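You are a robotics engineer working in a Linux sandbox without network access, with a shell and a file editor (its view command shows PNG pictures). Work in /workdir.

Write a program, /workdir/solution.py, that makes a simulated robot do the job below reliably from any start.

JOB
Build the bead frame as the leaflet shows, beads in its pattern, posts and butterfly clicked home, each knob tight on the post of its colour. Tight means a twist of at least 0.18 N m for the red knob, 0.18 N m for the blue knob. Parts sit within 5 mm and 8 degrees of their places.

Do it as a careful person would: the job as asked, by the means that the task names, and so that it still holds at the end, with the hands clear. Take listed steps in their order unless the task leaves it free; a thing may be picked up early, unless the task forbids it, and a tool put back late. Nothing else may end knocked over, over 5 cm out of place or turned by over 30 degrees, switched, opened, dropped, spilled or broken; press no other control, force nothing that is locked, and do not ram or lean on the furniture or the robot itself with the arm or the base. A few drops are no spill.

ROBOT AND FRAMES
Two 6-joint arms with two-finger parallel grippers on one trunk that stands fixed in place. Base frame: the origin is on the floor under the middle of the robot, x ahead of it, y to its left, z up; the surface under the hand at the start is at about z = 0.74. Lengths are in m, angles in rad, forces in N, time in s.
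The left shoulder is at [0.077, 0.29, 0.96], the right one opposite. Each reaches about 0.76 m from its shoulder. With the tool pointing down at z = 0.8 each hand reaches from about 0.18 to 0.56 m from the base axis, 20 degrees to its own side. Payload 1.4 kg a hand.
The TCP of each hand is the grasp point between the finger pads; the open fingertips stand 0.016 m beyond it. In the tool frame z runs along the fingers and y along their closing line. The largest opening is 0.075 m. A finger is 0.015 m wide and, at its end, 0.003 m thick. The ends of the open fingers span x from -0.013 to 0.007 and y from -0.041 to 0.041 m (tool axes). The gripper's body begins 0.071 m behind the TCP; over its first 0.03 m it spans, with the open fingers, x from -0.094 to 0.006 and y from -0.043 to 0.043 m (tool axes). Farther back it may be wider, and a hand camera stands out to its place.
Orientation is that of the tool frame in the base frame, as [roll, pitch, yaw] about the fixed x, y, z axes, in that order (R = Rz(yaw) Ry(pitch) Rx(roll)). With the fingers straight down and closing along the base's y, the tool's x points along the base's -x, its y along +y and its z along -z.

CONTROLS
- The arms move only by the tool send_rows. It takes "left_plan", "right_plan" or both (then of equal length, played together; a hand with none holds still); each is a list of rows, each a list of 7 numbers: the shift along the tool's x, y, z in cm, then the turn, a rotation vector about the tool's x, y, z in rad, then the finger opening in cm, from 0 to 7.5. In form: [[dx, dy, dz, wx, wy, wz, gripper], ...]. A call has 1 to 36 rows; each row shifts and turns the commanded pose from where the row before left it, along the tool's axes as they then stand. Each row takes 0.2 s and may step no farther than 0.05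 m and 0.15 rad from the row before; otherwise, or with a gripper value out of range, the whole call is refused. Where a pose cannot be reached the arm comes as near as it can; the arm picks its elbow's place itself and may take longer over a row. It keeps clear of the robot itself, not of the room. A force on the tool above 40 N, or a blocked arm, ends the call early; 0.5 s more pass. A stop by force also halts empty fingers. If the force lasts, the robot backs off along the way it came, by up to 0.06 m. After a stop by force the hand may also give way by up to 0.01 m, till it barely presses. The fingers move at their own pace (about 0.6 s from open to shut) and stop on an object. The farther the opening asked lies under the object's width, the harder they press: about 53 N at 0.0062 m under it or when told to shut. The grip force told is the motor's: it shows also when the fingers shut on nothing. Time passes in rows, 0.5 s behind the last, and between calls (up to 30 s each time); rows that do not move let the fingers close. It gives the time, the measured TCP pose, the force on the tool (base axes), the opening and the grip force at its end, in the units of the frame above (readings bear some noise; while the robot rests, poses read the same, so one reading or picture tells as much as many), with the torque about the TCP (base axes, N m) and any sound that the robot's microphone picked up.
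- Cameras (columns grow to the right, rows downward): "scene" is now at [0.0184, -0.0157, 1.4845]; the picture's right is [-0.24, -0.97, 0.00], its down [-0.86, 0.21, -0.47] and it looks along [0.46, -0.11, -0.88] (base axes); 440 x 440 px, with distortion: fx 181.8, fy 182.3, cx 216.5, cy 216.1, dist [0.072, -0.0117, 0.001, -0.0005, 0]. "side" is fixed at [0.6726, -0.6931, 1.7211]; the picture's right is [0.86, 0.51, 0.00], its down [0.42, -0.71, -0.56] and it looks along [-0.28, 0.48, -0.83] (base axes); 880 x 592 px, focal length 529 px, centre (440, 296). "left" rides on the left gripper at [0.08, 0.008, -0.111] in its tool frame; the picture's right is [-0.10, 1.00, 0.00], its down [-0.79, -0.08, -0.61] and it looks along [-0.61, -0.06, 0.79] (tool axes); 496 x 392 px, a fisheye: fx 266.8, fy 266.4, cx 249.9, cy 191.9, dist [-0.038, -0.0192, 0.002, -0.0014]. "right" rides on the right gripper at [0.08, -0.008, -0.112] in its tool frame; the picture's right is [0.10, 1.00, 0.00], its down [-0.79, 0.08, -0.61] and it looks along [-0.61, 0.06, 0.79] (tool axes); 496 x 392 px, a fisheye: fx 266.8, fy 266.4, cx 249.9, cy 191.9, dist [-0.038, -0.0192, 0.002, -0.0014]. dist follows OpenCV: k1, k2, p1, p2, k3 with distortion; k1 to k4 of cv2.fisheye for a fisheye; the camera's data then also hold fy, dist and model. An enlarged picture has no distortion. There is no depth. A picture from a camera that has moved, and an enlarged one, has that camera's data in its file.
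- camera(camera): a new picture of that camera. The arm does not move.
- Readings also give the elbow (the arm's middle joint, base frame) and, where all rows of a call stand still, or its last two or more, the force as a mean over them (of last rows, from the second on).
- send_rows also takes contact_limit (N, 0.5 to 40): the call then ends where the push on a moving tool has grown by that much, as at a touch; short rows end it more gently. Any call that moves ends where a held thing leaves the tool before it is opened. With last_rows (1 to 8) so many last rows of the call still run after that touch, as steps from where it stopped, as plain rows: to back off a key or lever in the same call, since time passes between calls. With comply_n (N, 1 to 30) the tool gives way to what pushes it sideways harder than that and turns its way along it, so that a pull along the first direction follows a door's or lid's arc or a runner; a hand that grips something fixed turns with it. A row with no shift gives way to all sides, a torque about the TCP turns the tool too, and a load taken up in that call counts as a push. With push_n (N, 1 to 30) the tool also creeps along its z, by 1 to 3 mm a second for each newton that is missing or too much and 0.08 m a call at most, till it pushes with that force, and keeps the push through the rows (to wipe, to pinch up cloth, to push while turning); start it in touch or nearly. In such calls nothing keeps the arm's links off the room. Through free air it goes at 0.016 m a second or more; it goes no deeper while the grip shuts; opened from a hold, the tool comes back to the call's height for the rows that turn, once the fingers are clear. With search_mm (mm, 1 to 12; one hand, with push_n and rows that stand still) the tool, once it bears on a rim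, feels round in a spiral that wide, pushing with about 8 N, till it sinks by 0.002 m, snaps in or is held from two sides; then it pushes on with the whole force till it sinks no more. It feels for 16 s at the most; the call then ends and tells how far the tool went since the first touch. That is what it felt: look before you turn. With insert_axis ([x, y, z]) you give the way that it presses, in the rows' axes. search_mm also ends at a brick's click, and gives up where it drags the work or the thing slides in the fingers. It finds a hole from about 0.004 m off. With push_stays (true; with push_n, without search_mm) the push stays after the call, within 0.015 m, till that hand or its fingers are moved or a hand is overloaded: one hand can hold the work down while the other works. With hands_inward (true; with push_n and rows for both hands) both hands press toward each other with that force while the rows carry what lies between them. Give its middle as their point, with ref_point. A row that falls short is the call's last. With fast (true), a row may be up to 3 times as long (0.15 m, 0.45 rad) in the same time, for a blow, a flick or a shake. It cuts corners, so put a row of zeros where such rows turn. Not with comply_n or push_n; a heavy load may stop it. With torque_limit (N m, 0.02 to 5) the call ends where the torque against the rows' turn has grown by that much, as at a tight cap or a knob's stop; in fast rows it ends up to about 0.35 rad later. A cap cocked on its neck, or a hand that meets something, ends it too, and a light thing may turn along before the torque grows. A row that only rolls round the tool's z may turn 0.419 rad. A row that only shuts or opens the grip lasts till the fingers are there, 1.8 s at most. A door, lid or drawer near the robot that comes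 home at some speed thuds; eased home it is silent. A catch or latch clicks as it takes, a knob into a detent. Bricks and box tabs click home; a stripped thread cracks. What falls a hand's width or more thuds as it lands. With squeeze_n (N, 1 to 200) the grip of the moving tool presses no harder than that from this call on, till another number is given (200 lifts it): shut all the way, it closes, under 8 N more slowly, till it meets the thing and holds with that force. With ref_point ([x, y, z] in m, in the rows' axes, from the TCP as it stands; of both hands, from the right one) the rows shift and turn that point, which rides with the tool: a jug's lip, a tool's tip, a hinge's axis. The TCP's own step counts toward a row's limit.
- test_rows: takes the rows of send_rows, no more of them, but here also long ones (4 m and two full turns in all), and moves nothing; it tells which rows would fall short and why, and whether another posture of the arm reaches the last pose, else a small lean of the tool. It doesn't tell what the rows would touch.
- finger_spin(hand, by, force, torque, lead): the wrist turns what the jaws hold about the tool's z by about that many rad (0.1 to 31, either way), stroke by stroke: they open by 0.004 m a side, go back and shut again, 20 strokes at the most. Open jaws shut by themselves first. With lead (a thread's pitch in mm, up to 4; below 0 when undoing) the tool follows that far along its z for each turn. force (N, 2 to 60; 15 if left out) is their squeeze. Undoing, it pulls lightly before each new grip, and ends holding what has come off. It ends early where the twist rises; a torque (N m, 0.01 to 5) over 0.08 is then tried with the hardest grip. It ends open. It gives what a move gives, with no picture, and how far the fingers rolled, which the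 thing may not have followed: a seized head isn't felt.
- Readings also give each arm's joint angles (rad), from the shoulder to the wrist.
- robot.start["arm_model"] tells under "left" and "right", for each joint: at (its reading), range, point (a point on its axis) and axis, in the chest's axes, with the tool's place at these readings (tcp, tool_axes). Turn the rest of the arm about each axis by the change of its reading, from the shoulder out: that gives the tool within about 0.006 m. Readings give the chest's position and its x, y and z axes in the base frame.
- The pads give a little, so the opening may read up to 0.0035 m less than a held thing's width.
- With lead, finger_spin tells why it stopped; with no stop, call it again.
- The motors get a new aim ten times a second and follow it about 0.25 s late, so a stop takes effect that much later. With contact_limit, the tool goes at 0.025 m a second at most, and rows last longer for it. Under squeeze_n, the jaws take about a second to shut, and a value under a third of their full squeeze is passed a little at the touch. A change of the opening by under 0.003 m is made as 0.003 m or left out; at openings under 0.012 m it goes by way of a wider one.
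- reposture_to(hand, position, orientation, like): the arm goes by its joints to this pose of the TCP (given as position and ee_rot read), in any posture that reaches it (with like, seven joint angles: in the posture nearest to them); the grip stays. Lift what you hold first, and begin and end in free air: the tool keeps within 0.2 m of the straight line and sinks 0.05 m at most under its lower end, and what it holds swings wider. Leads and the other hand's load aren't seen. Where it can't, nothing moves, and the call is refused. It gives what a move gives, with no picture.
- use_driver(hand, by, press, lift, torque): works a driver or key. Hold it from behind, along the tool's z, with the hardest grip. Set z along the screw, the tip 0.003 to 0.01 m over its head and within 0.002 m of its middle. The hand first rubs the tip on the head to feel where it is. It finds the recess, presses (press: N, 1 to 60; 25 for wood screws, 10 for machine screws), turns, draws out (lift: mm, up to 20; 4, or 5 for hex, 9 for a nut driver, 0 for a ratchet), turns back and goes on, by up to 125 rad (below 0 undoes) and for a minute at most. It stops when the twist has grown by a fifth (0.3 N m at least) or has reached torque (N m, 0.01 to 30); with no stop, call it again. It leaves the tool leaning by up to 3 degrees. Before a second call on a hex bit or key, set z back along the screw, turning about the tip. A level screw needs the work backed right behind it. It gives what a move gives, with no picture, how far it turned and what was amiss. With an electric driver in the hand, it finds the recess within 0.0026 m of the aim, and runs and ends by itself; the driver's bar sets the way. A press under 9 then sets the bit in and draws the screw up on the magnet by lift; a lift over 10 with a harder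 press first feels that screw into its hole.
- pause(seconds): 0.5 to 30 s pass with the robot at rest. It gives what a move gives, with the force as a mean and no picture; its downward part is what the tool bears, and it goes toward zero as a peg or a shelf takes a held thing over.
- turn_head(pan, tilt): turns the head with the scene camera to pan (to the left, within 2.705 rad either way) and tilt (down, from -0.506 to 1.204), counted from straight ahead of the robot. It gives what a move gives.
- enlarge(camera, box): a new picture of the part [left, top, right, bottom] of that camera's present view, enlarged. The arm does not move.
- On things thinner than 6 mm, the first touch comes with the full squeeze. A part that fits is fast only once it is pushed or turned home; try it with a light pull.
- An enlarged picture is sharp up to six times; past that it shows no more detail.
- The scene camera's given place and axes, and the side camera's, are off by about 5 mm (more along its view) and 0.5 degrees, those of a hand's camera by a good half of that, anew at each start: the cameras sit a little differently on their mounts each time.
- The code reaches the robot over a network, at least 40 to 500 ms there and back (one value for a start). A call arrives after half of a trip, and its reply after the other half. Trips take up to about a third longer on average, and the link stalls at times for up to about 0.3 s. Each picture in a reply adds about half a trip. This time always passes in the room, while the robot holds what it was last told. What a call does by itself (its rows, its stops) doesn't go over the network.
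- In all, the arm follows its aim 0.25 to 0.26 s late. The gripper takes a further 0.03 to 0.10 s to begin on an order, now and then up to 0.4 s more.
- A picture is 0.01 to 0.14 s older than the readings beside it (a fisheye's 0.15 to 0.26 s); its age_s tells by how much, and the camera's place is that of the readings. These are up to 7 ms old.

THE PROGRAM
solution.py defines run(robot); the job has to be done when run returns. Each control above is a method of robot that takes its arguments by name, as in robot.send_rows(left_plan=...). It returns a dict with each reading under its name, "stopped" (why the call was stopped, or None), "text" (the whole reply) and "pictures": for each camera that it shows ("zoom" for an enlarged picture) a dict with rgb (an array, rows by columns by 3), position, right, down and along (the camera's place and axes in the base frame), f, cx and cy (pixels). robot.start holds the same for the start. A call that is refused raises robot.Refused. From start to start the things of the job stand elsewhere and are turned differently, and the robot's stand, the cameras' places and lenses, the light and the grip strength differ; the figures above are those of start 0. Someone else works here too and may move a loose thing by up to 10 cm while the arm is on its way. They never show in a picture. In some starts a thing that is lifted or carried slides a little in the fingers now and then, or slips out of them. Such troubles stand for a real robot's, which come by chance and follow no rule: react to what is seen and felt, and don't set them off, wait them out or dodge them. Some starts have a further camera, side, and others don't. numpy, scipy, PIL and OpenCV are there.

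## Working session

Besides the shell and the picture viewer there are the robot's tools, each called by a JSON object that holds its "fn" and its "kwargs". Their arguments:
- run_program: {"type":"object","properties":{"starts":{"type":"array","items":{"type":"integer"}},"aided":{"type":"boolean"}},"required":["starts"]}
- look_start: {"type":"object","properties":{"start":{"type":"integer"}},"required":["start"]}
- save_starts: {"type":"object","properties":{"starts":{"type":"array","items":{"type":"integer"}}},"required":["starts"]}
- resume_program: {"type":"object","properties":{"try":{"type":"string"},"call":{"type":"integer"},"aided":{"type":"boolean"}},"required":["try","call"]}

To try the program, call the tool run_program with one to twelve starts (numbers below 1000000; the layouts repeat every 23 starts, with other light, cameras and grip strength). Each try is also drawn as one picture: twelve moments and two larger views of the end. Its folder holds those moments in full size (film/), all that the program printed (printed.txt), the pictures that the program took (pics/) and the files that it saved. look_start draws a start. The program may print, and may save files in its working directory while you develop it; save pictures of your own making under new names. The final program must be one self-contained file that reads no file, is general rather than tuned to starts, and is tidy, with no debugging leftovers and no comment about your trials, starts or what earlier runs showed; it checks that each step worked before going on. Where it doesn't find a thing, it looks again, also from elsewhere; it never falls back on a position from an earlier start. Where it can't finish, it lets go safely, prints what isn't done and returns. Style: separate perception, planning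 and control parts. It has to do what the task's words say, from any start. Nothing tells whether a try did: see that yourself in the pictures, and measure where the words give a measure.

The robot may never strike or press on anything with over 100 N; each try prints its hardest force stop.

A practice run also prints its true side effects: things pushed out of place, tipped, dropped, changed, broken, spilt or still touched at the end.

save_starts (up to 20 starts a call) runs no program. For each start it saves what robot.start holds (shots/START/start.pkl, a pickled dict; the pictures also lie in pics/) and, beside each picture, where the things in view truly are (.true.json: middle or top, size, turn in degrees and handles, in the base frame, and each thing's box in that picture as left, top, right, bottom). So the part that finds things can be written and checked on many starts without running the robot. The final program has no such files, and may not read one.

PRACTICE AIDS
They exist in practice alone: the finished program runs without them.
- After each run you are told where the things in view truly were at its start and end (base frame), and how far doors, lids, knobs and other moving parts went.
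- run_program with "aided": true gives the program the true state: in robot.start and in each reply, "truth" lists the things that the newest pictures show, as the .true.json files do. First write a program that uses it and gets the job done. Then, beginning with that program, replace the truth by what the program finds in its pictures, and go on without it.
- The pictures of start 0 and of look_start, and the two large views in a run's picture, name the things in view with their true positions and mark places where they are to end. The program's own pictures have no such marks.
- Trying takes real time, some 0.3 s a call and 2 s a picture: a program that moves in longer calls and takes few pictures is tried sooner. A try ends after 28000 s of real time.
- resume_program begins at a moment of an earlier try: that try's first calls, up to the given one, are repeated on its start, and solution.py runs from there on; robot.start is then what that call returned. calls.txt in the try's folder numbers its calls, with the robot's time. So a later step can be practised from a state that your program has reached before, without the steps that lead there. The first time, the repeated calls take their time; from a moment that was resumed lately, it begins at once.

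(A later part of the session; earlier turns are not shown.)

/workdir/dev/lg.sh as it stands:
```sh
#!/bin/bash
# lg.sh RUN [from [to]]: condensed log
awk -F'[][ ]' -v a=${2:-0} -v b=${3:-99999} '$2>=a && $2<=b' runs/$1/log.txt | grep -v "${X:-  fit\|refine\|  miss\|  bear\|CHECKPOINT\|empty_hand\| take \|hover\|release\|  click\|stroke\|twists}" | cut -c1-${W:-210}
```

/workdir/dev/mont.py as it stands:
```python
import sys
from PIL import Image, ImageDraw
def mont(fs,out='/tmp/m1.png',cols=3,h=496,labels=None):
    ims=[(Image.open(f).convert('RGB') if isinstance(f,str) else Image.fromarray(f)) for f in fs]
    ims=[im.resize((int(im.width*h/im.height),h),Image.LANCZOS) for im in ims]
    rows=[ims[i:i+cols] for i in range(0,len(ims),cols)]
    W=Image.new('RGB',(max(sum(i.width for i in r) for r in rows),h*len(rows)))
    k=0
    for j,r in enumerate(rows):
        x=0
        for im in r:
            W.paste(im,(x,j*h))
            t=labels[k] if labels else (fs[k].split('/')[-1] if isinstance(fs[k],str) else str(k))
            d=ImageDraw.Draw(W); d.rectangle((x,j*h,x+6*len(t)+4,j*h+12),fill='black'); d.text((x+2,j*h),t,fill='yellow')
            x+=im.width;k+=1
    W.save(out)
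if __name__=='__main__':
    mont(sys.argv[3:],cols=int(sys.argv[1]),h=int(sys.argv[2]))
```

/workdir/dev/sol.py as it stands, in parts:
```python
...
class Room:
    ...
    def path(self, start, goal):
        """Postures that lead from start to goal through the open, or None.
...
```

```bash
cd /workdir && cat src/e_survey.py
```

```text
# ======================================================================================
# Perception: finding the table, the leaflet and the parts in a view from above.
# ======================================================================================

CELL = 0.003
MAP_CORNER, MAP_SIZE = np.array([0.09, -1.02]), (280, 560)        # columns run along x, rows along y
LOOKING_DOWN = np.c_[-Y, -X, -Z]


def top_view(views, pixel=0.0012):
    """Joins views into one that looks straight down on the table."""
    eye = views[0].eye
    far = MAP_CORNER + np.array(MAP_SIZE) * CELL + (0.15, 0.1)
    size = tuple(int(n) for n in ((far - MAP_CORNER + (0, 0.1)) / pixel)[::-1])
    return stitch(views, LOOKING_DOWN, (eye[2] - TABLE) / pixel, ((far - eye[:2]) / pixel)[::-1], size)


def map_points(height):
    x, y = np.meshgrid(*(corner + CELL * np.arange(n) for corner, n in zip(MAP_CORNER, MAP_SIZE)))
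    return np.stack([x, y, np.full(x.shape, height)], -1)


def level_map(view, image, height):
    """The image, laid out on the level plane at this height."""
    return sample(image, view.pixels(map_points(height)))


def find_table(view):
    """The lowest and highest x and y of the table top, from its long straight edges. Its far edge is out of reach."""
    xs, ys = (corner + CELL * np.arange(n) for corner, n in zip(MAP_CORNER, MAP_SIZE))
    shade, seen = np.log(level_map(view, view.rgb, TABLE) + 8), level_map(view, view.valid, TABLE) > 0.99
    by_y, by_x = (np.linalg.norm(np.gradient(shade, axis=axis), axis=2) * seen for axis in (0, 1))
    sides = np.percentile(by_y[:, (xs > 0.27) & (xs < 0.8)], 40, axis=1)
    right, left = ys[np.argmax(sides * (ys < -0.35))], ys[np.argmax(sides * (ys > 0.1))]
    front = np.median(by_x[np.abs(ys + 0.1) < 0.4], axis=0)
    return np.array([(xs[np.argmax(front * (xs > 0.15) * (xs < 0.35))], right), (xs[-1], left)])


def rating(view, thing, others, fit):
    """From about 0 to 1: how well the thing at its pose explains the view."""
    colour, visible = colour_match(view, thing, others)
    return fit.support * min(1.0, colour / 0.8) * min(1.0, 0.5 + 1.5 * visible, fit.seen / 12) + 0.15 * (
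        hole_match(view, thing, others) - bool(thing.shape.holes)) / 2


def lying_doubt(pose, shape, place, yaw):
    return spread(pose, (place, place, 0.002), (0.01, 0.01, yaw), pivot=apply(pose, shape.centre))


def grounded(pose, guess, shape, eye):
    """A fitted pose, slid along the line of sight to the height of the guess, and with the guess's tilt."""
    centre, height = apply(pose, shape.centre), apply(guess, shape.centre)[2]
    axes = turn(Z * difference(pose, guess)[5])[:3, :3] @ guess[:3, :3]
    return frame(eye + (centre - eye) * (height - eye[2]) / (centre[2] - eye[2]), axes) @ frame(-shape.centre)


def guesses_on_table(view, kind, rests, known, table):
    """Poses on the table at which the kind's colour fills its footprint and ends around it."""
    shape, guesses = SHAPES[kind], []
    colour = shape.solids[0].colour
    covered = np.max([view.tint(other) for other in TINTS if other != colour], axis=0)
    evidence = np.maximum(view.tint(colour), 0.3 * covered)
    for body in bodies_of(known) + view.blinds:
        paint(view.size, view.silhouette(*body), 0.0 if body[1].colour in (colour, None) else 0.3, evidence)
    places = map_points(TABLE)[..., :2]
    on_table = ((places > table[0] - 0.01) & (places < table[1] + 0.01)).all(-1)
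    for rest in rests:
        corners = apply(rest, np.vstack([solid.corners for solid in shape.solids if solid.colour == colour]))
        low, high = corners[:, 2].min(), corners[:, 2].max()
        filled = np.min([level_map(view, evidence, TABLE + low + (high - low) * t) for t in (0.2, 0.5, 0.8)], axis=0)
        half = int(np.linalg.norm(corners[:, :2], axis=1).max() / CELL) + 5
        oblong = np.ptp(corners[:, 0]) > 1.5 * np.ptp(corners[:, 1])
        yaws = np.linspace(0, np.pi, min(2 * half, 60), endpoint=False) if oblong else np.zeros(1)
        merits = []
        for yaw in yaws:
            footprint = cv2.convexHull((apply(turn(Z * yaw), corners)[:, :2] / CELL + half).astype(np.float32))
            inside = paint(np.full(2, 2 * half + 1), footprint[:, 0], 1)
            rim = cv2.dilate(inside, np.ones((7, 7))) - cv2.dilate(inside, np.ones((3, 3)))
            merits.append(cv2.filter2D(filled, -1, inside / inside.sum() - rim / rim.sum(), borderType=cv2.BORDER_CONSTANT))
        merit = np.max(merits, axis=0) * on_table
        for _ in range(KIT[kind] + 2):
            row, column = np.unravel_index(np.argmax(merit), merit.shape)
            if merit[row, column] < 0.25:
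                break
            yaw = yaws[np.argmax([layer[row, column] for layer in merits])]
            if oblong:
                turns = (0, np.pi) if len(shape.twins) < 48 else (0,)
            elif rest[2, 2] ** 2 > 0.5:
                turns = np.arange(3 if shape.order < 24 else 1) * 120 * DEG / shape.order
            else:
                turns = np.arange(0, 180 if len(shape.twins) > shape.order else 360, 30) * DEG
            guesses += [flat(*places[row, column], yaw + extra) @ rest for extra in turns]
            cv2.circle(merit, (int(column), int(row)), max(8, half // 3), 0, -1)
    return guesses


def guesses_in_stands(view, kind, known):
    """Upright poses along the middle of the stands at which the kind's colour shows."""
    guesses = []
    for stand in (thing for thing in known if thing.kind == "stand"):
        poses = [stand.pose @ shift(x, 0, STAND_TOP - STAND_DEPTH[kind]) for x in np.arange(-0.09, 0.091, 0.005)]
        merits = np.array([colour_match(view, Thing(kind, pose))[0] for pose in poses])
        for _ in range(KIT[kind]):
            best = np.argmax(np.convolve(merits, (0.3, 1, 0.3), "same"))
            if merits[best] > 0.4:
                guesses.append(poses[best])
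            merits[max(0, best - 6):best + 7] = 0
    return guesses


def overlaps(thing, others):
    points = apply(thing.pose, thing.shape.skin)
    return any(solid.distance(apply(inverse(pose), points)).min() < -0.007 for pose, solid in bodies_of(others))


def find_kind(view, kind, count, known, table, fallen=False, least=0.5):
    """Up to count things of this kind in the view, other than the known ones; with fallen, in any rest."""
    shape, others, rated = SHAPES[kind], bodies_of(known), []
    rests = [rest for rest in shape.rests if fallen or lean(rest) == 0]
    guesses = [(pose, known) for pose in guesses_on_table(view, kind, rests, known, table)]
    if kind in STAND_DEPTH:
        guesses += [(pose, [thing for thing in known if thing.kind != "stand"]) for pose in guesses_in_stands(view, kind, known)]
    for pose, apart in guesses:
        fit = fit_outline([view], shape.solids, pose, lying_doubt(pose, shape, 0.005, 0.3), others, 4.0)
        thing = Thing(kind, fit.pose)
        if fit.support > 0.3 and not overlaps(thing, apart):
            thing.merit = rating(view, thing, others, fit) + 0.05 * (lean(pose) == 0)
            thing.pose = grounded(fit.pose, pose, shape, view.eye)
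            rated.append(thing)
    found = []
    for thing in sorted(rated, key=lambda thing: -thing.merit):
        if thing.merit > least and len(found) < count and not overlaps(thing, found) and all(
                np.linalg.norm(thing.centre - other.centre) > 0.012 for other in found):
            found.append(thing)
    return found


def still_there(view, thing, others):
    """Whether the view does not speak against a known thing; it is measured anew if it shows well."""
    shape, others = thing.shape, bodies_of(others)
    fit = fit_outline([view], shape.solids, thing.pose, lying_doubt(thing.pose, shape, 0.004, 0.1), others, 5.0)
    colour, visible = colour_match(view, thing, others)
    if rating(view, Thing(thing.kind, fit.pose), others, fit) > 0.55 and visible > 0.5:
        thing.pose = grounded(fit.pose, thing.pose, shape, view.eye)
        return True
    return visible < 0.15 or colour > 0.6 and (fit.support > 0.45 or fit.seen < 12)


def find_frame(view, solids, pose, others, table):
    """The pose of the base with the solids built on it, sought first where it was and then farther off; or None."""
    def guesses():
        yield level(pose), 0.004
        for angle in (0, 12, -12, 24, -24, 36, -36):
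            yield level(pose) @ turn(Z * angle * DEG), 0.04
        for guess in guesses_on_table(view, "base", SHAPES["base"].rests, others, table):
            yield guess, 0.02

    best = None
    for start, place in guesses():
        fit = locate([view], solids, start, spread(start, (place, place, 0.001), (0.002, 0.002, 0.12)), bodies_of(others))
        best = fit if best is None or fit.merit > best.merit else best
        if best.merit > 0.75:
            break
    return level(best.pose) if best.merit > 0.5 else None


def find_kit(view, known, table, fallen=False):
    """The known things, and as many of the kit's other parts as the view shows."""
    things = list(known)
    for least in (0.35, 0.5):
        for kind, count in KIT.items():
            things = [thing for thing in things if thing in known or thing.kind != kind or thing.merit > 0.8]
            missing = count - sum(thing.kind == kind for thing in things)
            if missing:
                things += find_kind(view, kind, missing, things, table, fallen, least if kind == "stand" else 0.5)
    return things


# Marks that every leaflet has, in millimetres from its upper left corner: (left, top, right, bottom, darkness).
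LEAFLET_MARKS = (
    [(13, 6, 90, 24, 0.55), (100, 6, 196, 24, 0.55), (263, 205, 344, 214, 0.35), (268, 243, 405, 263, 0.55),
     (272, 223, 291, 283, 0.75), (381, 223, 401, 283, 0.75), (146, 214, 155, 259, 0.8), (214, 224, 223, 269, 0.8),
     (163, 231, 206, 262, 0.55), (176, 212, 193, 224, 0.6), (47, 236, 69, 253, 0.6)]
    + [(x, y, x + 7, y + 14, 0.6) for x in (10, 111, 212, 313) for y in (31, 118)] + [(10, 205, 17, 219, 0.6)]
    + [(8, y - 1, 412, y + 1, 0.2) for y in (30, 116, 203, 290)]
    + [(x - 1, 30, x + 1, y, 0.2) for x, y in ((8.5, 290), (109, 290), (210, 203), (311, 203), (411.5, 290))]
    + [(259.5, 203, 261.5, 290, 0.2)])
LEAFLET_BARS = [((15, 71), (102, 86), 11), ((143, 222), (225, 233), 9), ((140, 261), (228, 273), 11),
                ((230, 143), (290, 152), 7)]
# Where the beads are drawn, by layer and rod: in the finished frame, and in the step that adds them.
LEAFLET_BEADS = np.array([[[(168.5, 256.5), (184.5, 259.5), (200.5, 262.0)],
                           [(168.5, 248.0), (184.5, 250.5), (200.5, 253.0)],
                           [(168.5, 239.0), (184.5, 241.0), (200.5, 243.5)]],
                          [[(244.5, 69.0), (260.0, 72.0), (276.0, 74.0)],
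                           [(346.0, 61.0), (361.5, 63.0), (377.0, 66.0)],
                           [(43.5, 146.0), (58.0, 147.0), (72.5, 149.0)]]])


def leaflet_template():
    ink = np.zeros((297, 420), np.float32)
    for left, top, right, bottom, darkness in LEAFLET_MARKS:
        ink[int(top):int(bottom), int(left):int(right)] = darkness
    for start, end, thickness in LEAFLET_BARS:
        cv2.line(ink, start, end, 0.7, thickness)
    return ink


def sheet_picture(view, image, pose, step, margin=0.0):
    """The image on the leaflet's plane, step metres to the pixel, with a margin at either side."""
    corner = (0, SHEET[0] / 2 + margin - step / 2, SHEET[1] - step / 2, 1)
    plane = (inverse(view.pose) @ pose @ SHEET_POSE)[:3] @ np.c_[(0, -step, 0, 0), (0, 0, -step, 0), corner]
    size = round((SHEET[0] + 2 * margin) / step), round(SHEET[1] / step)
    return cv2.warpPerspective(image, view.lens @ plane, size, flags=cv2.INTER_LINEAR | cv2.WARP_INVERSE_MAP)


def ink_of(view, width):
    """How much darker each pixel is than the paper around it."""
    grey = view.rgb.mean(2)
    paper = cv2.morphologyEx(grey, cv2.MORPH_CLOSE, np.ones((width, width)))
    return 1 - (grey + 1) / (paper + 1)


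def find_leaflet(view):
    """The leaflet's pose, and how well its print matches there."""
    ink = ink_of(view, int(0.04 * view.focal))
    blurred = cv2.GaussianBlur(ink, (0, 0), 0.002 * view.focal)
    template = cv2.resize(leaflet_template(), (70, 50), interpolation=cv2.INTER_AREA)
    best = (-1, None)
    for yaw, distance in itertools.product(np.arange(-32, 33, 4) * DEG, np.arange(0.45, 0.86, 0.008)):
        pose = turn(Z * yaw) @ flat(distance, 0, 0)
        strip = sheet_picture(view, blurred, pose, 0.006, 0.6)
        strip[:, ::2] += 0.03                                   # so that blank stretches match nothing
        match = cv2.matchTemplate(strip, template, cv2.TM_CCOEFF_NORMED)[0]
        if match.max() > best[0]:
            best = match.max(), pose @ shift(y=0.6 - 0.006 * np.argmax(match))
    return best[1], best[0]


def read_pattern(view, pose):
    """The kinds of the beads by layer and rod, or None if the print is unclear; also the refined pose."""
    template = cv2.GaussianBlur(leaflet_template(), (0, 0), 1.5)
    ink = cv2.GaussianBlur(ink_of(view, int(0.04 * view.focal)), (0, 0), 0.0012 * view.focal)

    def placed(step):
        return nudged(pose, np.r_[step[:3], 0, 0, step[3] * 4])

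    def mismatch(step):
        seen = sheet_picture(view, ink, placed(step), 0.001)
        return np.r_[(seen - template)[::2, ::2].ravel(), 100 * step[2]]

    pose = placed(least_squares(lambda x: mismatch(x - 1), np.ones(4), diff_step=5e-4, max_nfev=15, x_scale=0.01).x - 1)
    sheet = sheet_picture(view, view.rgb, pose, 0.001)
    votes = np.zeros(LEAFLET_BEADS.shape[:3] + (3,))
    for index in np.ndindex(*votes.shape[:3]):
        u, v = np.round(LEAFLET_BEADS[index]).astype(int)
        around = sheet[v - 25:v + 26, u - 25:u + 26].reshape(-1, 3)
        paper = around[around.sum(1) > np.percentile(around.sum(1), 80)].mean(0) + 1
        x, y = chroma(sheet[v - 2:v + 3, u - 3:u + 4] / paper * 150)
        for k, hue in enumerate(np.array([-3, 42, 135]) * DEG):
            votes[index][k] = np.mean((np.cos(np.arctan2(y, x) - hue) > np.cos((22, 22, 45)[k] * DEG)) * (np.hypot(x, y) > 0.06))
    votes = votes.sum(0)
    kinds = np.array(list(BEAD_COLOURS))[votes.argmax(-1)]
    ranked = np.sort(votes, -1)
    clear = (ranked[..., 2] - ranked[..., 1]).min() > 0.4 and all((kinds == kind).sum() == 3 for kind in BEAD_COLOURS)
    return (kinds.tolist() if clear else None), pose
```

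```bash
cd /workdir/runs/038_start83 && grep -a "gone" log.txt | head -1 | cut -c1-1500; python3 ../../dev/mont.py 1 800 t0096_top.jpg; grep -v "enlarge" calls.txt | head -20 | cut -c1-120
```

```text
[96 204s]   gone [('rail', [0.316, -0.343, 0.754]), ('stand', [0.597, 0.243, 0.755]), ('red post', [0.52, -0.324, 0.834]), ('blue post', [0.532, -0.392, 0.834]), ('cube', [0.471, 0.314, 0.758]), ('cube', [0.319, 0.304, 0.758]), ('cube', [0.413, -0.101, 0.758]), ('drum', [0.335, 0.168, 0.757]), ('ball', [0.336, -0.128, 0.758]), ('ball', [0.313, 0.014, 0.758]), ('ball', [0.405, 0.138, 0.758]), ('red knob', [0.429, -0.354, 0.75]), ('blue knob', [0.701, -0.43, 0.75])] new [('rail', [0.273, -0.334, 0.754], 0, np.float64(1.03)), ('stand', [0.572, 0.242, 0.755], 0, np.float64(0.89)), ('red post', [0.477, -0.322, 0.842], 0, np.float64(1.05)), ('blue post', [0.481, -0.385, 0.842], 0, np.float64(1.05)), ('butterfly', [0.483, -0.463, 0.788], 0, np.float64(0.83)), ('cube', [0.377, -0.096, 0.758], 0, np.float64(1.02)), ('cube', [0.298, 0.314, 0.758], 0, np.float64(1.0)), ('cube', [0.45, 0.318, 0.758], 0, np.float64(0.98)), ('drum', [0.309, 0.176, 0.758], 0, np.float64(0.92)), ('ball', [0.3, -0.121, 0.758], 0, np.float64(1.05)), ('ball', [0.282, 0.022, 0.758], 0, np.float64(1.05)), ('ball', [0.378, 0.144, 0.758], 0, np.float64(0.98)), ('red knob', [0.385, -0.348, 0.75], 0, np.float64(0.81)), ('blue knob', [0.649, -0.429, 0.75], 0, np.float64(0.85)), ('stand', [0.481, -0.399, 0.755], 0, np.float64(0.95))] missing [] base [ 0.4401 -0.069 ] -92.9
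1 5.8 s send_rows
2 9.7 s send_rows
3 11.2 s turn_head
4 11.4 s camera
9 18.1 s turn_head
10 18.3 s camera
19 43.3 s turn_head
20 43.5 s camera
25 50.2 s turn_head
26 50.4 s camera
35 73.1 s turn_head
36 73.3 s camera
41 79.9 s turn_head
42 80.2 s camera
52 108.1 s send_rows
55 111.8 s send_rows
58 117.4 s send_rows
61 121.0 s send_rows
64 125.8 s send_rows
67 135.0 s send_rows
```

View /tmp/m1.png

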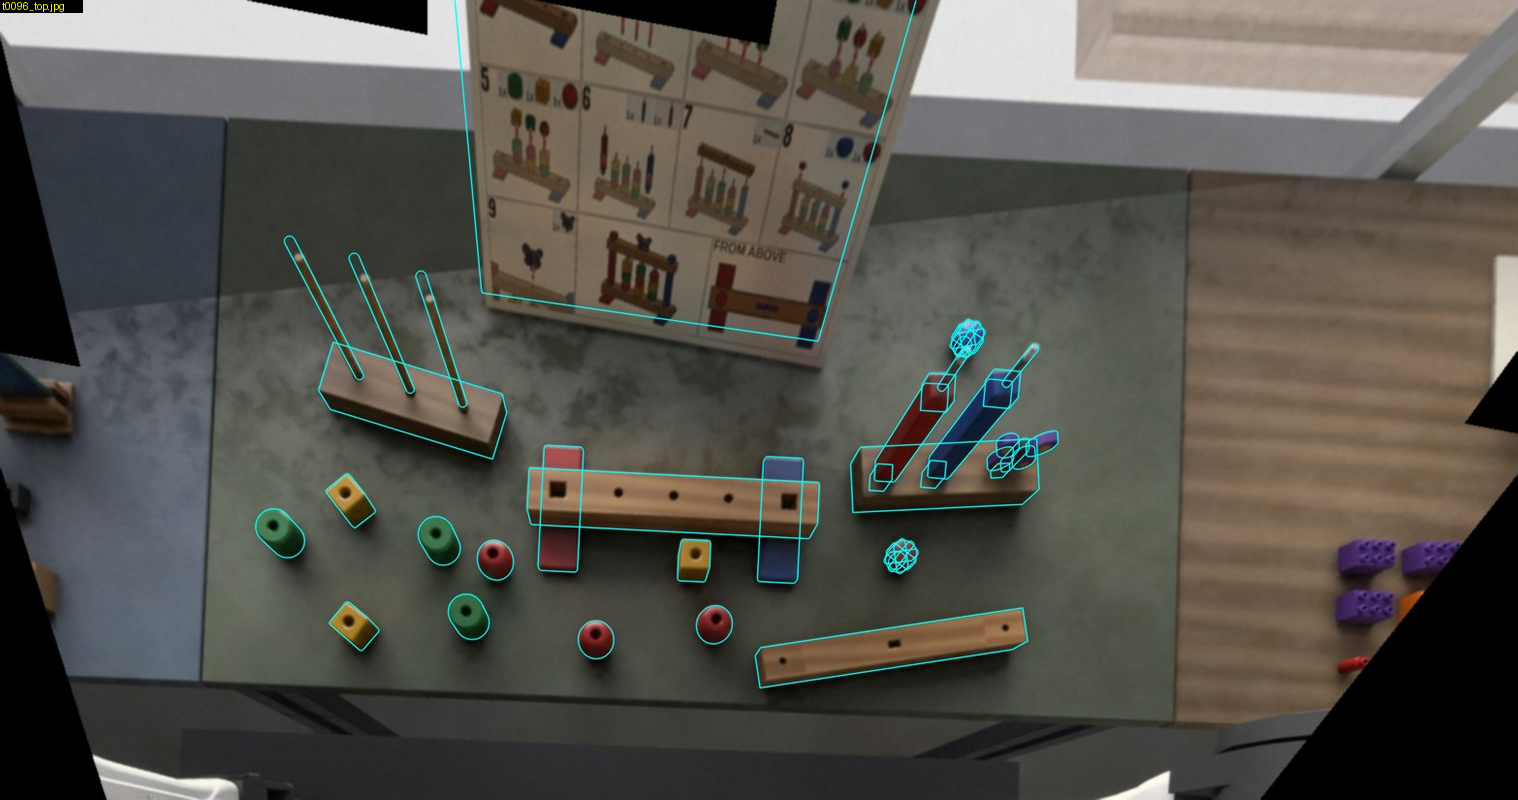

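```bash
cd /workdir && dev/lg.sh 038_start84 185 215 | cut -c1-260; echo; dev/lg.sh 038_start84 750 800| cut -c1-260; echo; dev/lg.sh 038_start84 1220 1236 | cut -c1-260; echo ====; dev/lg.sh 038_start76 570 1025 | cut -c1-250 | grep -v "recover\|look_again$"
```

```text
[199 337s] put_down right 
[200 340s]   call send_rows right {} F [-0.3, 0.0, -0.5] w 0.0 stopped in row 5 (right hand): the held thing left the tool; the commanded pose is now the measured one
[200 340s] PRINT Trouble: the base has slipped out of the right hand.
[200 340s] recover
[202 342s] look_again
[211 348s]   gone [] new [('base', [0.471, -0.044, 0.762], 0, np.float64(0.95))] missing [] base [ 0.4712 -0.0441] 91.8
[211 348s] set_up_base
[211 348s]   plan right base [ 0.471 -0.044  0.762] slant 5 cost 0.0 to [0.33  0.035 0.74 ]

[756 1055s]   call send_rows right {'push_n': 6, 'search_mm': 6} F [-0.5, -1.6, 1.0] w 0.0407 the right tool went since the first touch: [0.0051, 0.007, -0.0099] / stopped in row 5 (right hand): it sank and bea
[760 1062s]   call send_rows right {} F [-2.0, -2.4, 0.8] w 0.0526 heard: thud
[778 1080s] PRINT Trouble: the ball is not in its place.
[778 1080s] recover
[779 1083s] look_again
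[788 1091s]   gone [] new [('ball', [0.452, 0.235, 0.762], 90, np.float64(0.97))] missing [] base [0.3303 0.0356] 90.0
[788 1091s] BUILD 11 ball
[788 1091s]   plan left ball [0.452 0.235 0.762] slant 30 cost 2.0 to [0.33  0.1   0.889]

[1224 1646s] RESULT red knob (-1.1 1.7 1.4 | 0.0 0.0 0.0)
[1224 1646s] BUILD 16 blue knob
[1224 1646s] PRINT Trouble: no blue knob is within reach.
[1224 1646s] recover
[1225 1656s] look_again
[1234 1660s]   gone [] new [] missing [] base [0.3313 0.0345] 90.4
[1234 1660s] BUILD 16 blue knob
[1234 1660s] PRINT Trouble: no blue knob is within reach.
[1234 1660s] recover
[1234 1660s] look_again
====
[579 749s] put_down left 
[589 760s]   plan right drum [ 0.299 -0.04   0.757] slant 0 cost 0.6 to [ 0.352 -0.339  0.854]
[596 778s] PRINT Trouble: the drum is not where it was seen.
[607 788s]   gone [('butterfly', [0.515, -0.511, 0.788])] new [('butterfly', [0.517, -0.511, 0.788], 0, np.float64(0.55))] missing [] base [ 0.3523 -0.3384] -104.8
[607 788s] BUILD 10 drum
[607 788s]   plan right drum [ 0.247 -0.021  0.759] slant 1 cost 1.1 to [ 0.352 -0.338  0.854]
[639 824s] RESULT drum (1.4 1.8 -2.1 | 0.0 0.0 0.0)
[639 824s] BUILD 11 ball
[639 824s]   plan right ball [0.267 0.226 0.758] slant 20 cost 1.1 to [ 0.335 -0.399  0.855]
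[670 861s] RESULT ball (1.1 2.2 -1.2 | 0.0 0.0 0.0)
[670 861s] BUILD 12 red post
[670 861s]   plan right red post [ 0.589 -0.389  0.842] slant 25 cost 0.4 to [ 0.386 -0.207  0.763]
[689 875s]   head view (0.7 0.8 1.3 | -0.2 0.1 0.4) 0.88 193.0
[713 891s] LEARNED [-2.2852  0.1884  5.2437]
[721 894s]   head view (-0.3 2.3 1.7 | -0.1 -0.0 0.1) 0.99 165.2
[745 914s] LEARNED [ 2.0054  0.0546 -8.    ]
[750 917s]   head view (-4.5 0.7 -2.1 | -0.1 -0.0 0.2) 0.13 134.2
[751 919s] PRINT Trouble: the frame is not where it was seen.
[761 923s]   gone [('blue post', [0.555, -0.44, 0.842]), ('stand', [0.548, -0.454, 0.755]), ('butterfly', [0.517, -0.511, 0.788])] new [('stand', [0.755, -0.734, 0.755], 0, np.float64(0.72))] missing ['blue pos
[761 923s] BUILD 12 red post
[769 953s]   head view (0.9 1.3 1.1 | 0.1 0.0 -0.2) 1.0 145.0
[793 973s]   call send_rows right {} F [2.4, 2.7, 13.4] w 0.0253 heard: snap
[814 991s] RESULT red post (0.8 -0.2 0.0 | 0.0 0.0 0.0)
[814 991s] BUILD 13 blue post
[814 991s] PRINT Trouble: no blue post can be brought to its place.
[824 1000s]   gone [('stand', [0.755, -0.734, 0.755])] new [('blue post', [0.345, -0.455, 0.753], 90, np.float64(0.94))] missing ['stand', 'butterfly'] base [ 0.2643 -0.3346] -91.7
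[824 1000s] BUILD 13 blue post
[824 1000s]   plan right blue post [ 0.345 -0.455  0.753] slant 30 cost 8.2 to [ 0.38 -0.42  0.74]
[827 1027s] PRINT Trouble: the blue post is not where it was seen.
[837 1032s]   gone [] new [] missing ['stand', 'butterfly'] base [ 0.2643 -0.3347] -91.7
[837 1032s] BUILD 13 blue post
[837 1032s]   plan right blue post [ 0.346 -0.455  0.753] slant 25 cost 6.3 to [ 0.38 -0.4   0.74]
[842 1058s] PRINT Trouble: the blue post is not where it was seen.
[852 1063s]   gone [] new [] missing ['stand', 'butterfly'] base [ 0.2643 -0.3347] -91.7
[852 1063s] BUILD 13 blue post
[852 1063s]   plan right blue post [ 0.341 -0.45   0.762] slant 30 cost 7.3 to [ 0.38 -0.4   0.74]
[856 1088s] PRINT Trouble: the blue post is not where it was seen.
[866 1093s]   gone [] new [] missing ['stand', 'butterfly'] base [ 0.2643 -0.3347] -91.7
[866 1093s] BUILD 13 blue post
[866 1093s]   plan right blue post [ 0.339 -0.448  0.766] slant 31 cost 10.0 to [ 0.38 -0.4   0.74]
[870 1118s] PRINT Trouble: the blue post is not where it was seen.
[880 1124s]   gone [] new [] missing ['stand', 'butterfly'] base [ 0.2643 -0.3347] -91.7
[880 1124s] BUILD 13 blue post
[880 1124s]   plan right blue post [ 0.338 -0.446  0.769] slant 4 cost 3.3 to [ 0.4   -0.245  0.753]
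[894 1163s] put_down right 
[905 1173s]   plan right blue post [ 0.401 -0.334  0.757] slant 45 cost 7.8 to [ 0.26  -0.47   0.762]
[926 1196s]   head view (-0.2 1.5 0.9 | 0.0 -0.0 -0.2) 0.87 184.2
[933 1203s]   head view (2.0 1.5 3.5 | 0.1 -0.0 -0.3) 0.83 147.4
[958 1230s]   call send_rows right {} F [-2.2, 0.1, 14.6] w 0.0252 heard: snap
[967 1237s] RESULT blue post (0.0 -0.0 -0.0 | 0.0 0.0 0.0)
[967 1237s] BUILD 14 rail
[967 1237s]   plan right rail [ 0.422 -0.635  0.758] slant 5 cost 0.8 to [ 0.26  -0.335  0.911]
[1013 1279s] RESULT rail (-0.1 0.3 0.2 | 0.0 0.0 0.0)
[1013 1279s] BUILD 15 red knob
[1013 1279s] PRINT Trouble: no red knob is within reach.
[1023 1289s]   gone [] new [] missing ['stand', 'butterfly'] base [ 0.2624 -0.3357] -92.0
[1023 1289s] BUILD 15 red knob
[1023 1289s] PRINT Trouble: no red knob is within reach.
```

```bash
cd /workdir/runs/038_start76 && ls t*top.jpg | tr '\n' ' '; python3 - <<'E'
import sys; sys.path.insert(0,'/workdir/dev')
from mont import mont
from PIL import Image
import numpy as np
fs=['t0607_top.jpg','t0761_top.jpg','t0824_top.jpg','t1023_top.jpg']
ims=[]
for f in fs:
    im=Image.open(f); w,h=im.size
    ims.append(np.array(im.crop((int(w*.42),int(h*.1),int(w*.92),int(h*.98)))))
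mont(ims,cols=2,h=560,labels=fs)
E
cd /workdir; X=CHECKP dev/lg.sh 038_start76 686 762 | cut -c1-200
```

```text
t0060_top.jpg t0099_top.jpg t0607_top.jpg t0761_top.jpg t0824_top.jpg t0837_top.jpg t0852_top.jpg t0866_top.jpg t0880_top.jpg t1023_top.jpg t1031_top.jpg t1039_top.jpg t1047_top.jpg t1055_top.jpg [686 875s]   refine red post 1 (-0.3 -0.0 0.6 | -0.0 -0.1 -0.1) sup 1.00 mer 1.00 n 179 z 0.8041
[687 875s]   fit base 1 (0.6 -2.0 -0.4 | -0.0 -0.0 -0.1) sup 0.89 mer 0.87 n 97
[688 875s]   refine base 1 (-1.3 0.4 -0.5 | 0.0 0.0 -0.6) sup 0.57 mer 0.55 n 187 z 0.7392
[689 875s]   head view (0.7 0.8 1.3 | -0.2 0.1 0.4) 0.88 193.0
[690 875s]   fit red post 2 (-1.5 0.3 3.0 | -0.0 -0.4 -0.4) sup 0.99 mer 0.99 n 110
[691 875s]   refine red post 2 (0.1 -0.1 -0.4 | 0.0 0.2 0.1) sup 1.00 mer 0.99 n 219 z 0.8067
[695 880s]   refine base 2 (-11.5 2.5 1.3 | -0.1 0.3 2.2) sup 0.52 mer 0.50 n 221 z 0.7405
[696 880s]   fit base 1 (-11.4 2.6 0.9 | -0.0 0.0 2.2) sup 0.79 mer 0.77 n 108
[697 880s]   refine base 1 (0.7 -0.2 -2.3 | -0.1 -0.1 -0.1) sup 0.27 mer 0.23 n 140 z 0.7385
[697 880s]   miss (29.0 -0.5 37.4 | 0.3 -2.2 -2.2)
[700 882s]   refine base 2 (-6.0 -2.5 -0.4 | 0.2 0.2 2.4) sup 0.29 mer 0.27 n 216 z 0.7405
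[701 882s]   fit base 1 (-16.5 -0.2 0.5 | 0.0 0.0 2.3) sup 0.83 mer 0.82 n 105
[702 882s]   refine base 1 (0.9 -0.2 -2.7 | -0.2 -0.0 -0.1) sup 0.34 mer 0.27 n 124 z 0.7378
[703 882s]   fit red post 1 (11.8 -3.2 1.0 | -1.2 -3.5 -0.1) sup 0.93 mer 0.90 n 54
[704 882s]   refine red post 1 (4.4 -1.1 -0.5 | -0.6 -2.7 -0.0) sup 0.98 mer 0.89 n 83 z 0.7972
[704 882s]   miss (43.4 -2.8 34.6 | -1.4 -7.5 -2.8)
[707 885s]   refine base 2 (-2.1 -0.3 -0.6 | 0.2 0.5 0.1) sup 0.69 mer 0.66 n 235 z 0.7399
[707 885s]   miss (26.5 2.4 33.8 | 0.0 -4.8 -0.8)
[711 886s]   refine base 2 (-1.4 0.1 0.2 | 0.3 -0.0 0.2) sup 0.71 mer 0.68 n 256 z 0.7401
[711 886s]   miss (24.8 2.9 31.4 | 0.2 -5.2 -0.0)
[713 891s]   bear (-26.7 4.3 26.7 | 0.0 0.0 0.0)
[713 891s] LEARNED [-2.2852  0.1884  5.2437]
[716 894s]   fit red post 1 (3.2 0.5 -0.2 | 0.1 -0.4 -0.1) sup 0.18 mer 0.18 n 49
[716 894s]   fit red post 1 (12.0 -1.8 -1.8 | -0.8 -4.2 0.1) sup 0.23 mer 0.23 n 47
[716 894s]   fit red post 1 (74.0 -15.0 11.4 | -7.2 -34.2 1.7) sup 0.94 mer 0.92 n 18
[717 894s]   refine red post 1 (-0.4 0.2 -0.3 | 0.1 0.6 0.3) sup 0.96 mer 0.95 n 94 z 0.8124
[718 894s]   fit base 1 (-19.5 -3.7 0.9 | 0.2 -0.1 4.9) sup 0.88 mer 0.86 n 188
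[720 894s]   refine base 2 (-0.2 0.1 -0.5 | -0.1 0.4 0.1) sup 0.94 mer 0.92 n 343 z 0.7404
[721 894s]   head view (-0.3 2.3 1.7 | -0.1 -0.0 0.1) 0.99 165.2
[722 894s]   fit red post 2 (-0.5 0.2 0.6 | -0.0 0.2 0.2) sup 0.96 mer 0.94 n 70
[726 899s]   refine base 2 (2.7 5.5 0.3 | -0.5 -0.5 2.7) sup 0.04 mer 0.05 n 252 z 0.7407
[727 899s]   fit base 1 (-7.0 -4.6 -2.9 | 0.2 -0.1 -2.5) sup 0.15 mer 0.15 n 117
[727 899s]   miss (8.4 -1.7 32.5 | 0.0 -1.7 1.2)
[730 901s]   refine base 2 (6.9 5.3 1.2 | 0.3 -0.2 2.8) sup 0.03 mer 0.03 n 296 z 0.7416
[731 901s]   fit base 1 (-10.1 1.8 -0.3 | 0.1 0.1 -0.3) sup 0.14 mer 0.14 n 117
[732 901s]   fit red post 1 (4.5 -1.3 0.0 | -0.7 -2.1 -0.0) sup 1.00 mer 1.00 n 6
[732 901s]   miss (4.9 -0.7 30.1 | 0.2 -1.6 0.5)
[735 903s]   refine base 2 (-3.2 -5.9 -2.1 | 0.4 -0.2 -3.3) sup 0.06 mer 0.07 n 376 z 0.7383
[736 903s]   fit base 1 (-17.0 1.1 0.5 | -0.0 0.0 -1.6) sup 0.20 mer 0.20 n 119
[736 903s]   miss (4.4 -0.2 29.9 | 0.2 -1.6 0.5)
[739 905s]   refine base 2 (-3.4 -5.6 -2.8 | 0.3 -0.3 -2.6) sup 0.05 mer 0.07 n 307 z 0.7376
[740 905s]   fit base 1 (-0.9 -6.1 -2.9 | 0.3 -0.1 -3.2) sup 0.15 mer 0.15 n 111
[740 905s]   miss (4.1 -0.3 29.4 | 0.2 -2.1 0.1)
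[742 910s]   bear (1.2 -0.0 10.5 | 0.0 0.0 0.0)
[743 911s]   bear (-0.6 0.0 9.9 | 0.0 0.0 0.0)
[744 913s]   bear (-2.6 0.1 8.9 | 0.0 0.0 0.0)
[745 914s]   bear (-3.1 0.3 8.4 | 0.0 0.0 0.0)
[745 914s] LEARNED [ 2.0054  0.0546 -8.    ]
[748 917s]   fit red post 1 (7.5 -2.5 -0.5 | -1.1 -3.4 -0.0) sup 1.00 mer 1.00 n 7
[749 917s]   fit base 1 (2.6 -1.6 -5.3 | 0.4 0.1 1.3) sup 0.11 mer 0.10 n 93
[750 917s]   head view (-4.5 0.7 -2.1 | -0.1 -0.0 0.2) 0.13 134.2
[751 919s] PRINT Trouble: the frame is not where it was seen.
[751 919s] recover
[752 920s] look_again
[761 923s]   fit base 1 (-34.6 5.5 -0.7 | 0.0 -0.1 3.8) sup 0.71 mer 0.73 n 412
[761 923s]   fit base 1 (-35.1 5.9 -0.0 | 0.0 -0.0 3.8) sup 0.72 mer 0.73 n 413
[761 923s]   fit base 1 (-35.2 5.9 -0.0 | 0.0 -0.0 -8.2) sup 0.71 mer 0.72 n 413
[761 923s]   fit base 1 (-35.2 5.9 -0.0 | 0.0 -0.0 15.8) sup 0.71 mer 0.72 n 413
[761 923s]   fit base 1 (-13.4 8.5 -0.1 | -0.0 0.0 0.3) sup 0.16 mer 0.15 n 391
[761 923s]   fit base 1 (-3.4 -3.0 -0.1 | -0.0 0.0 -1.7) sup 0.16 mer 0.16 n 449
[761 923s]   fit base 1 (-1.1 14.2 -0.1 | -0.0 0.0 0.4) sup 0.12 mer 0.10 n 364
[761 923s]   fit base 1 (1.4 -5.8 -0.1 | -0.0 0.0 5.4) sup 0.15 mer 0.15 n 460
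[761 923s]   fit base 1 (0.6 1.0 -0.2 | 0.1 -0.0 1.3) sup 0.39 mer 0.38 n 420
[761 923s]   fit base 1 (0.5 1.1 -0.0 | 0.0 -0.0 1.2) sup 0.72 mer 0.73 n 413
[761 923s]   fit base 1 (-2.5 -106.9 -0.0 | 0.1 -0.0 1.3) sup 0.38 mer 0.38 n 420
[761 923s]   fit base 1 (-2.5 -106.8 0.1 | 0.0 -0.0 1.2) sup 0.71 mer 0.72 n 413
[761 923s]   fit base 1 (3.6 60.9 -0.2 | 0.1 -0.0 1.3) sup 0.39 mer 0.39 n 419
[761 923s]   fit base 1 (3.5 61.1 -0.1 | 0.0 -0.0 1.2) sup 0.71 mer 0.73 n 413
[761 923s]   gone [('blue post', [0.555, -0.44, 0.842]), ('stand', [0.548, -0.454, 0.755]), ('butterfly', [0.517, -0.511, 0.788])] new [('stand', [0.755, -0.734, 0.755], 0, np.float64(0.72))] missing 
[761 923s] BUILD 12 red post
```

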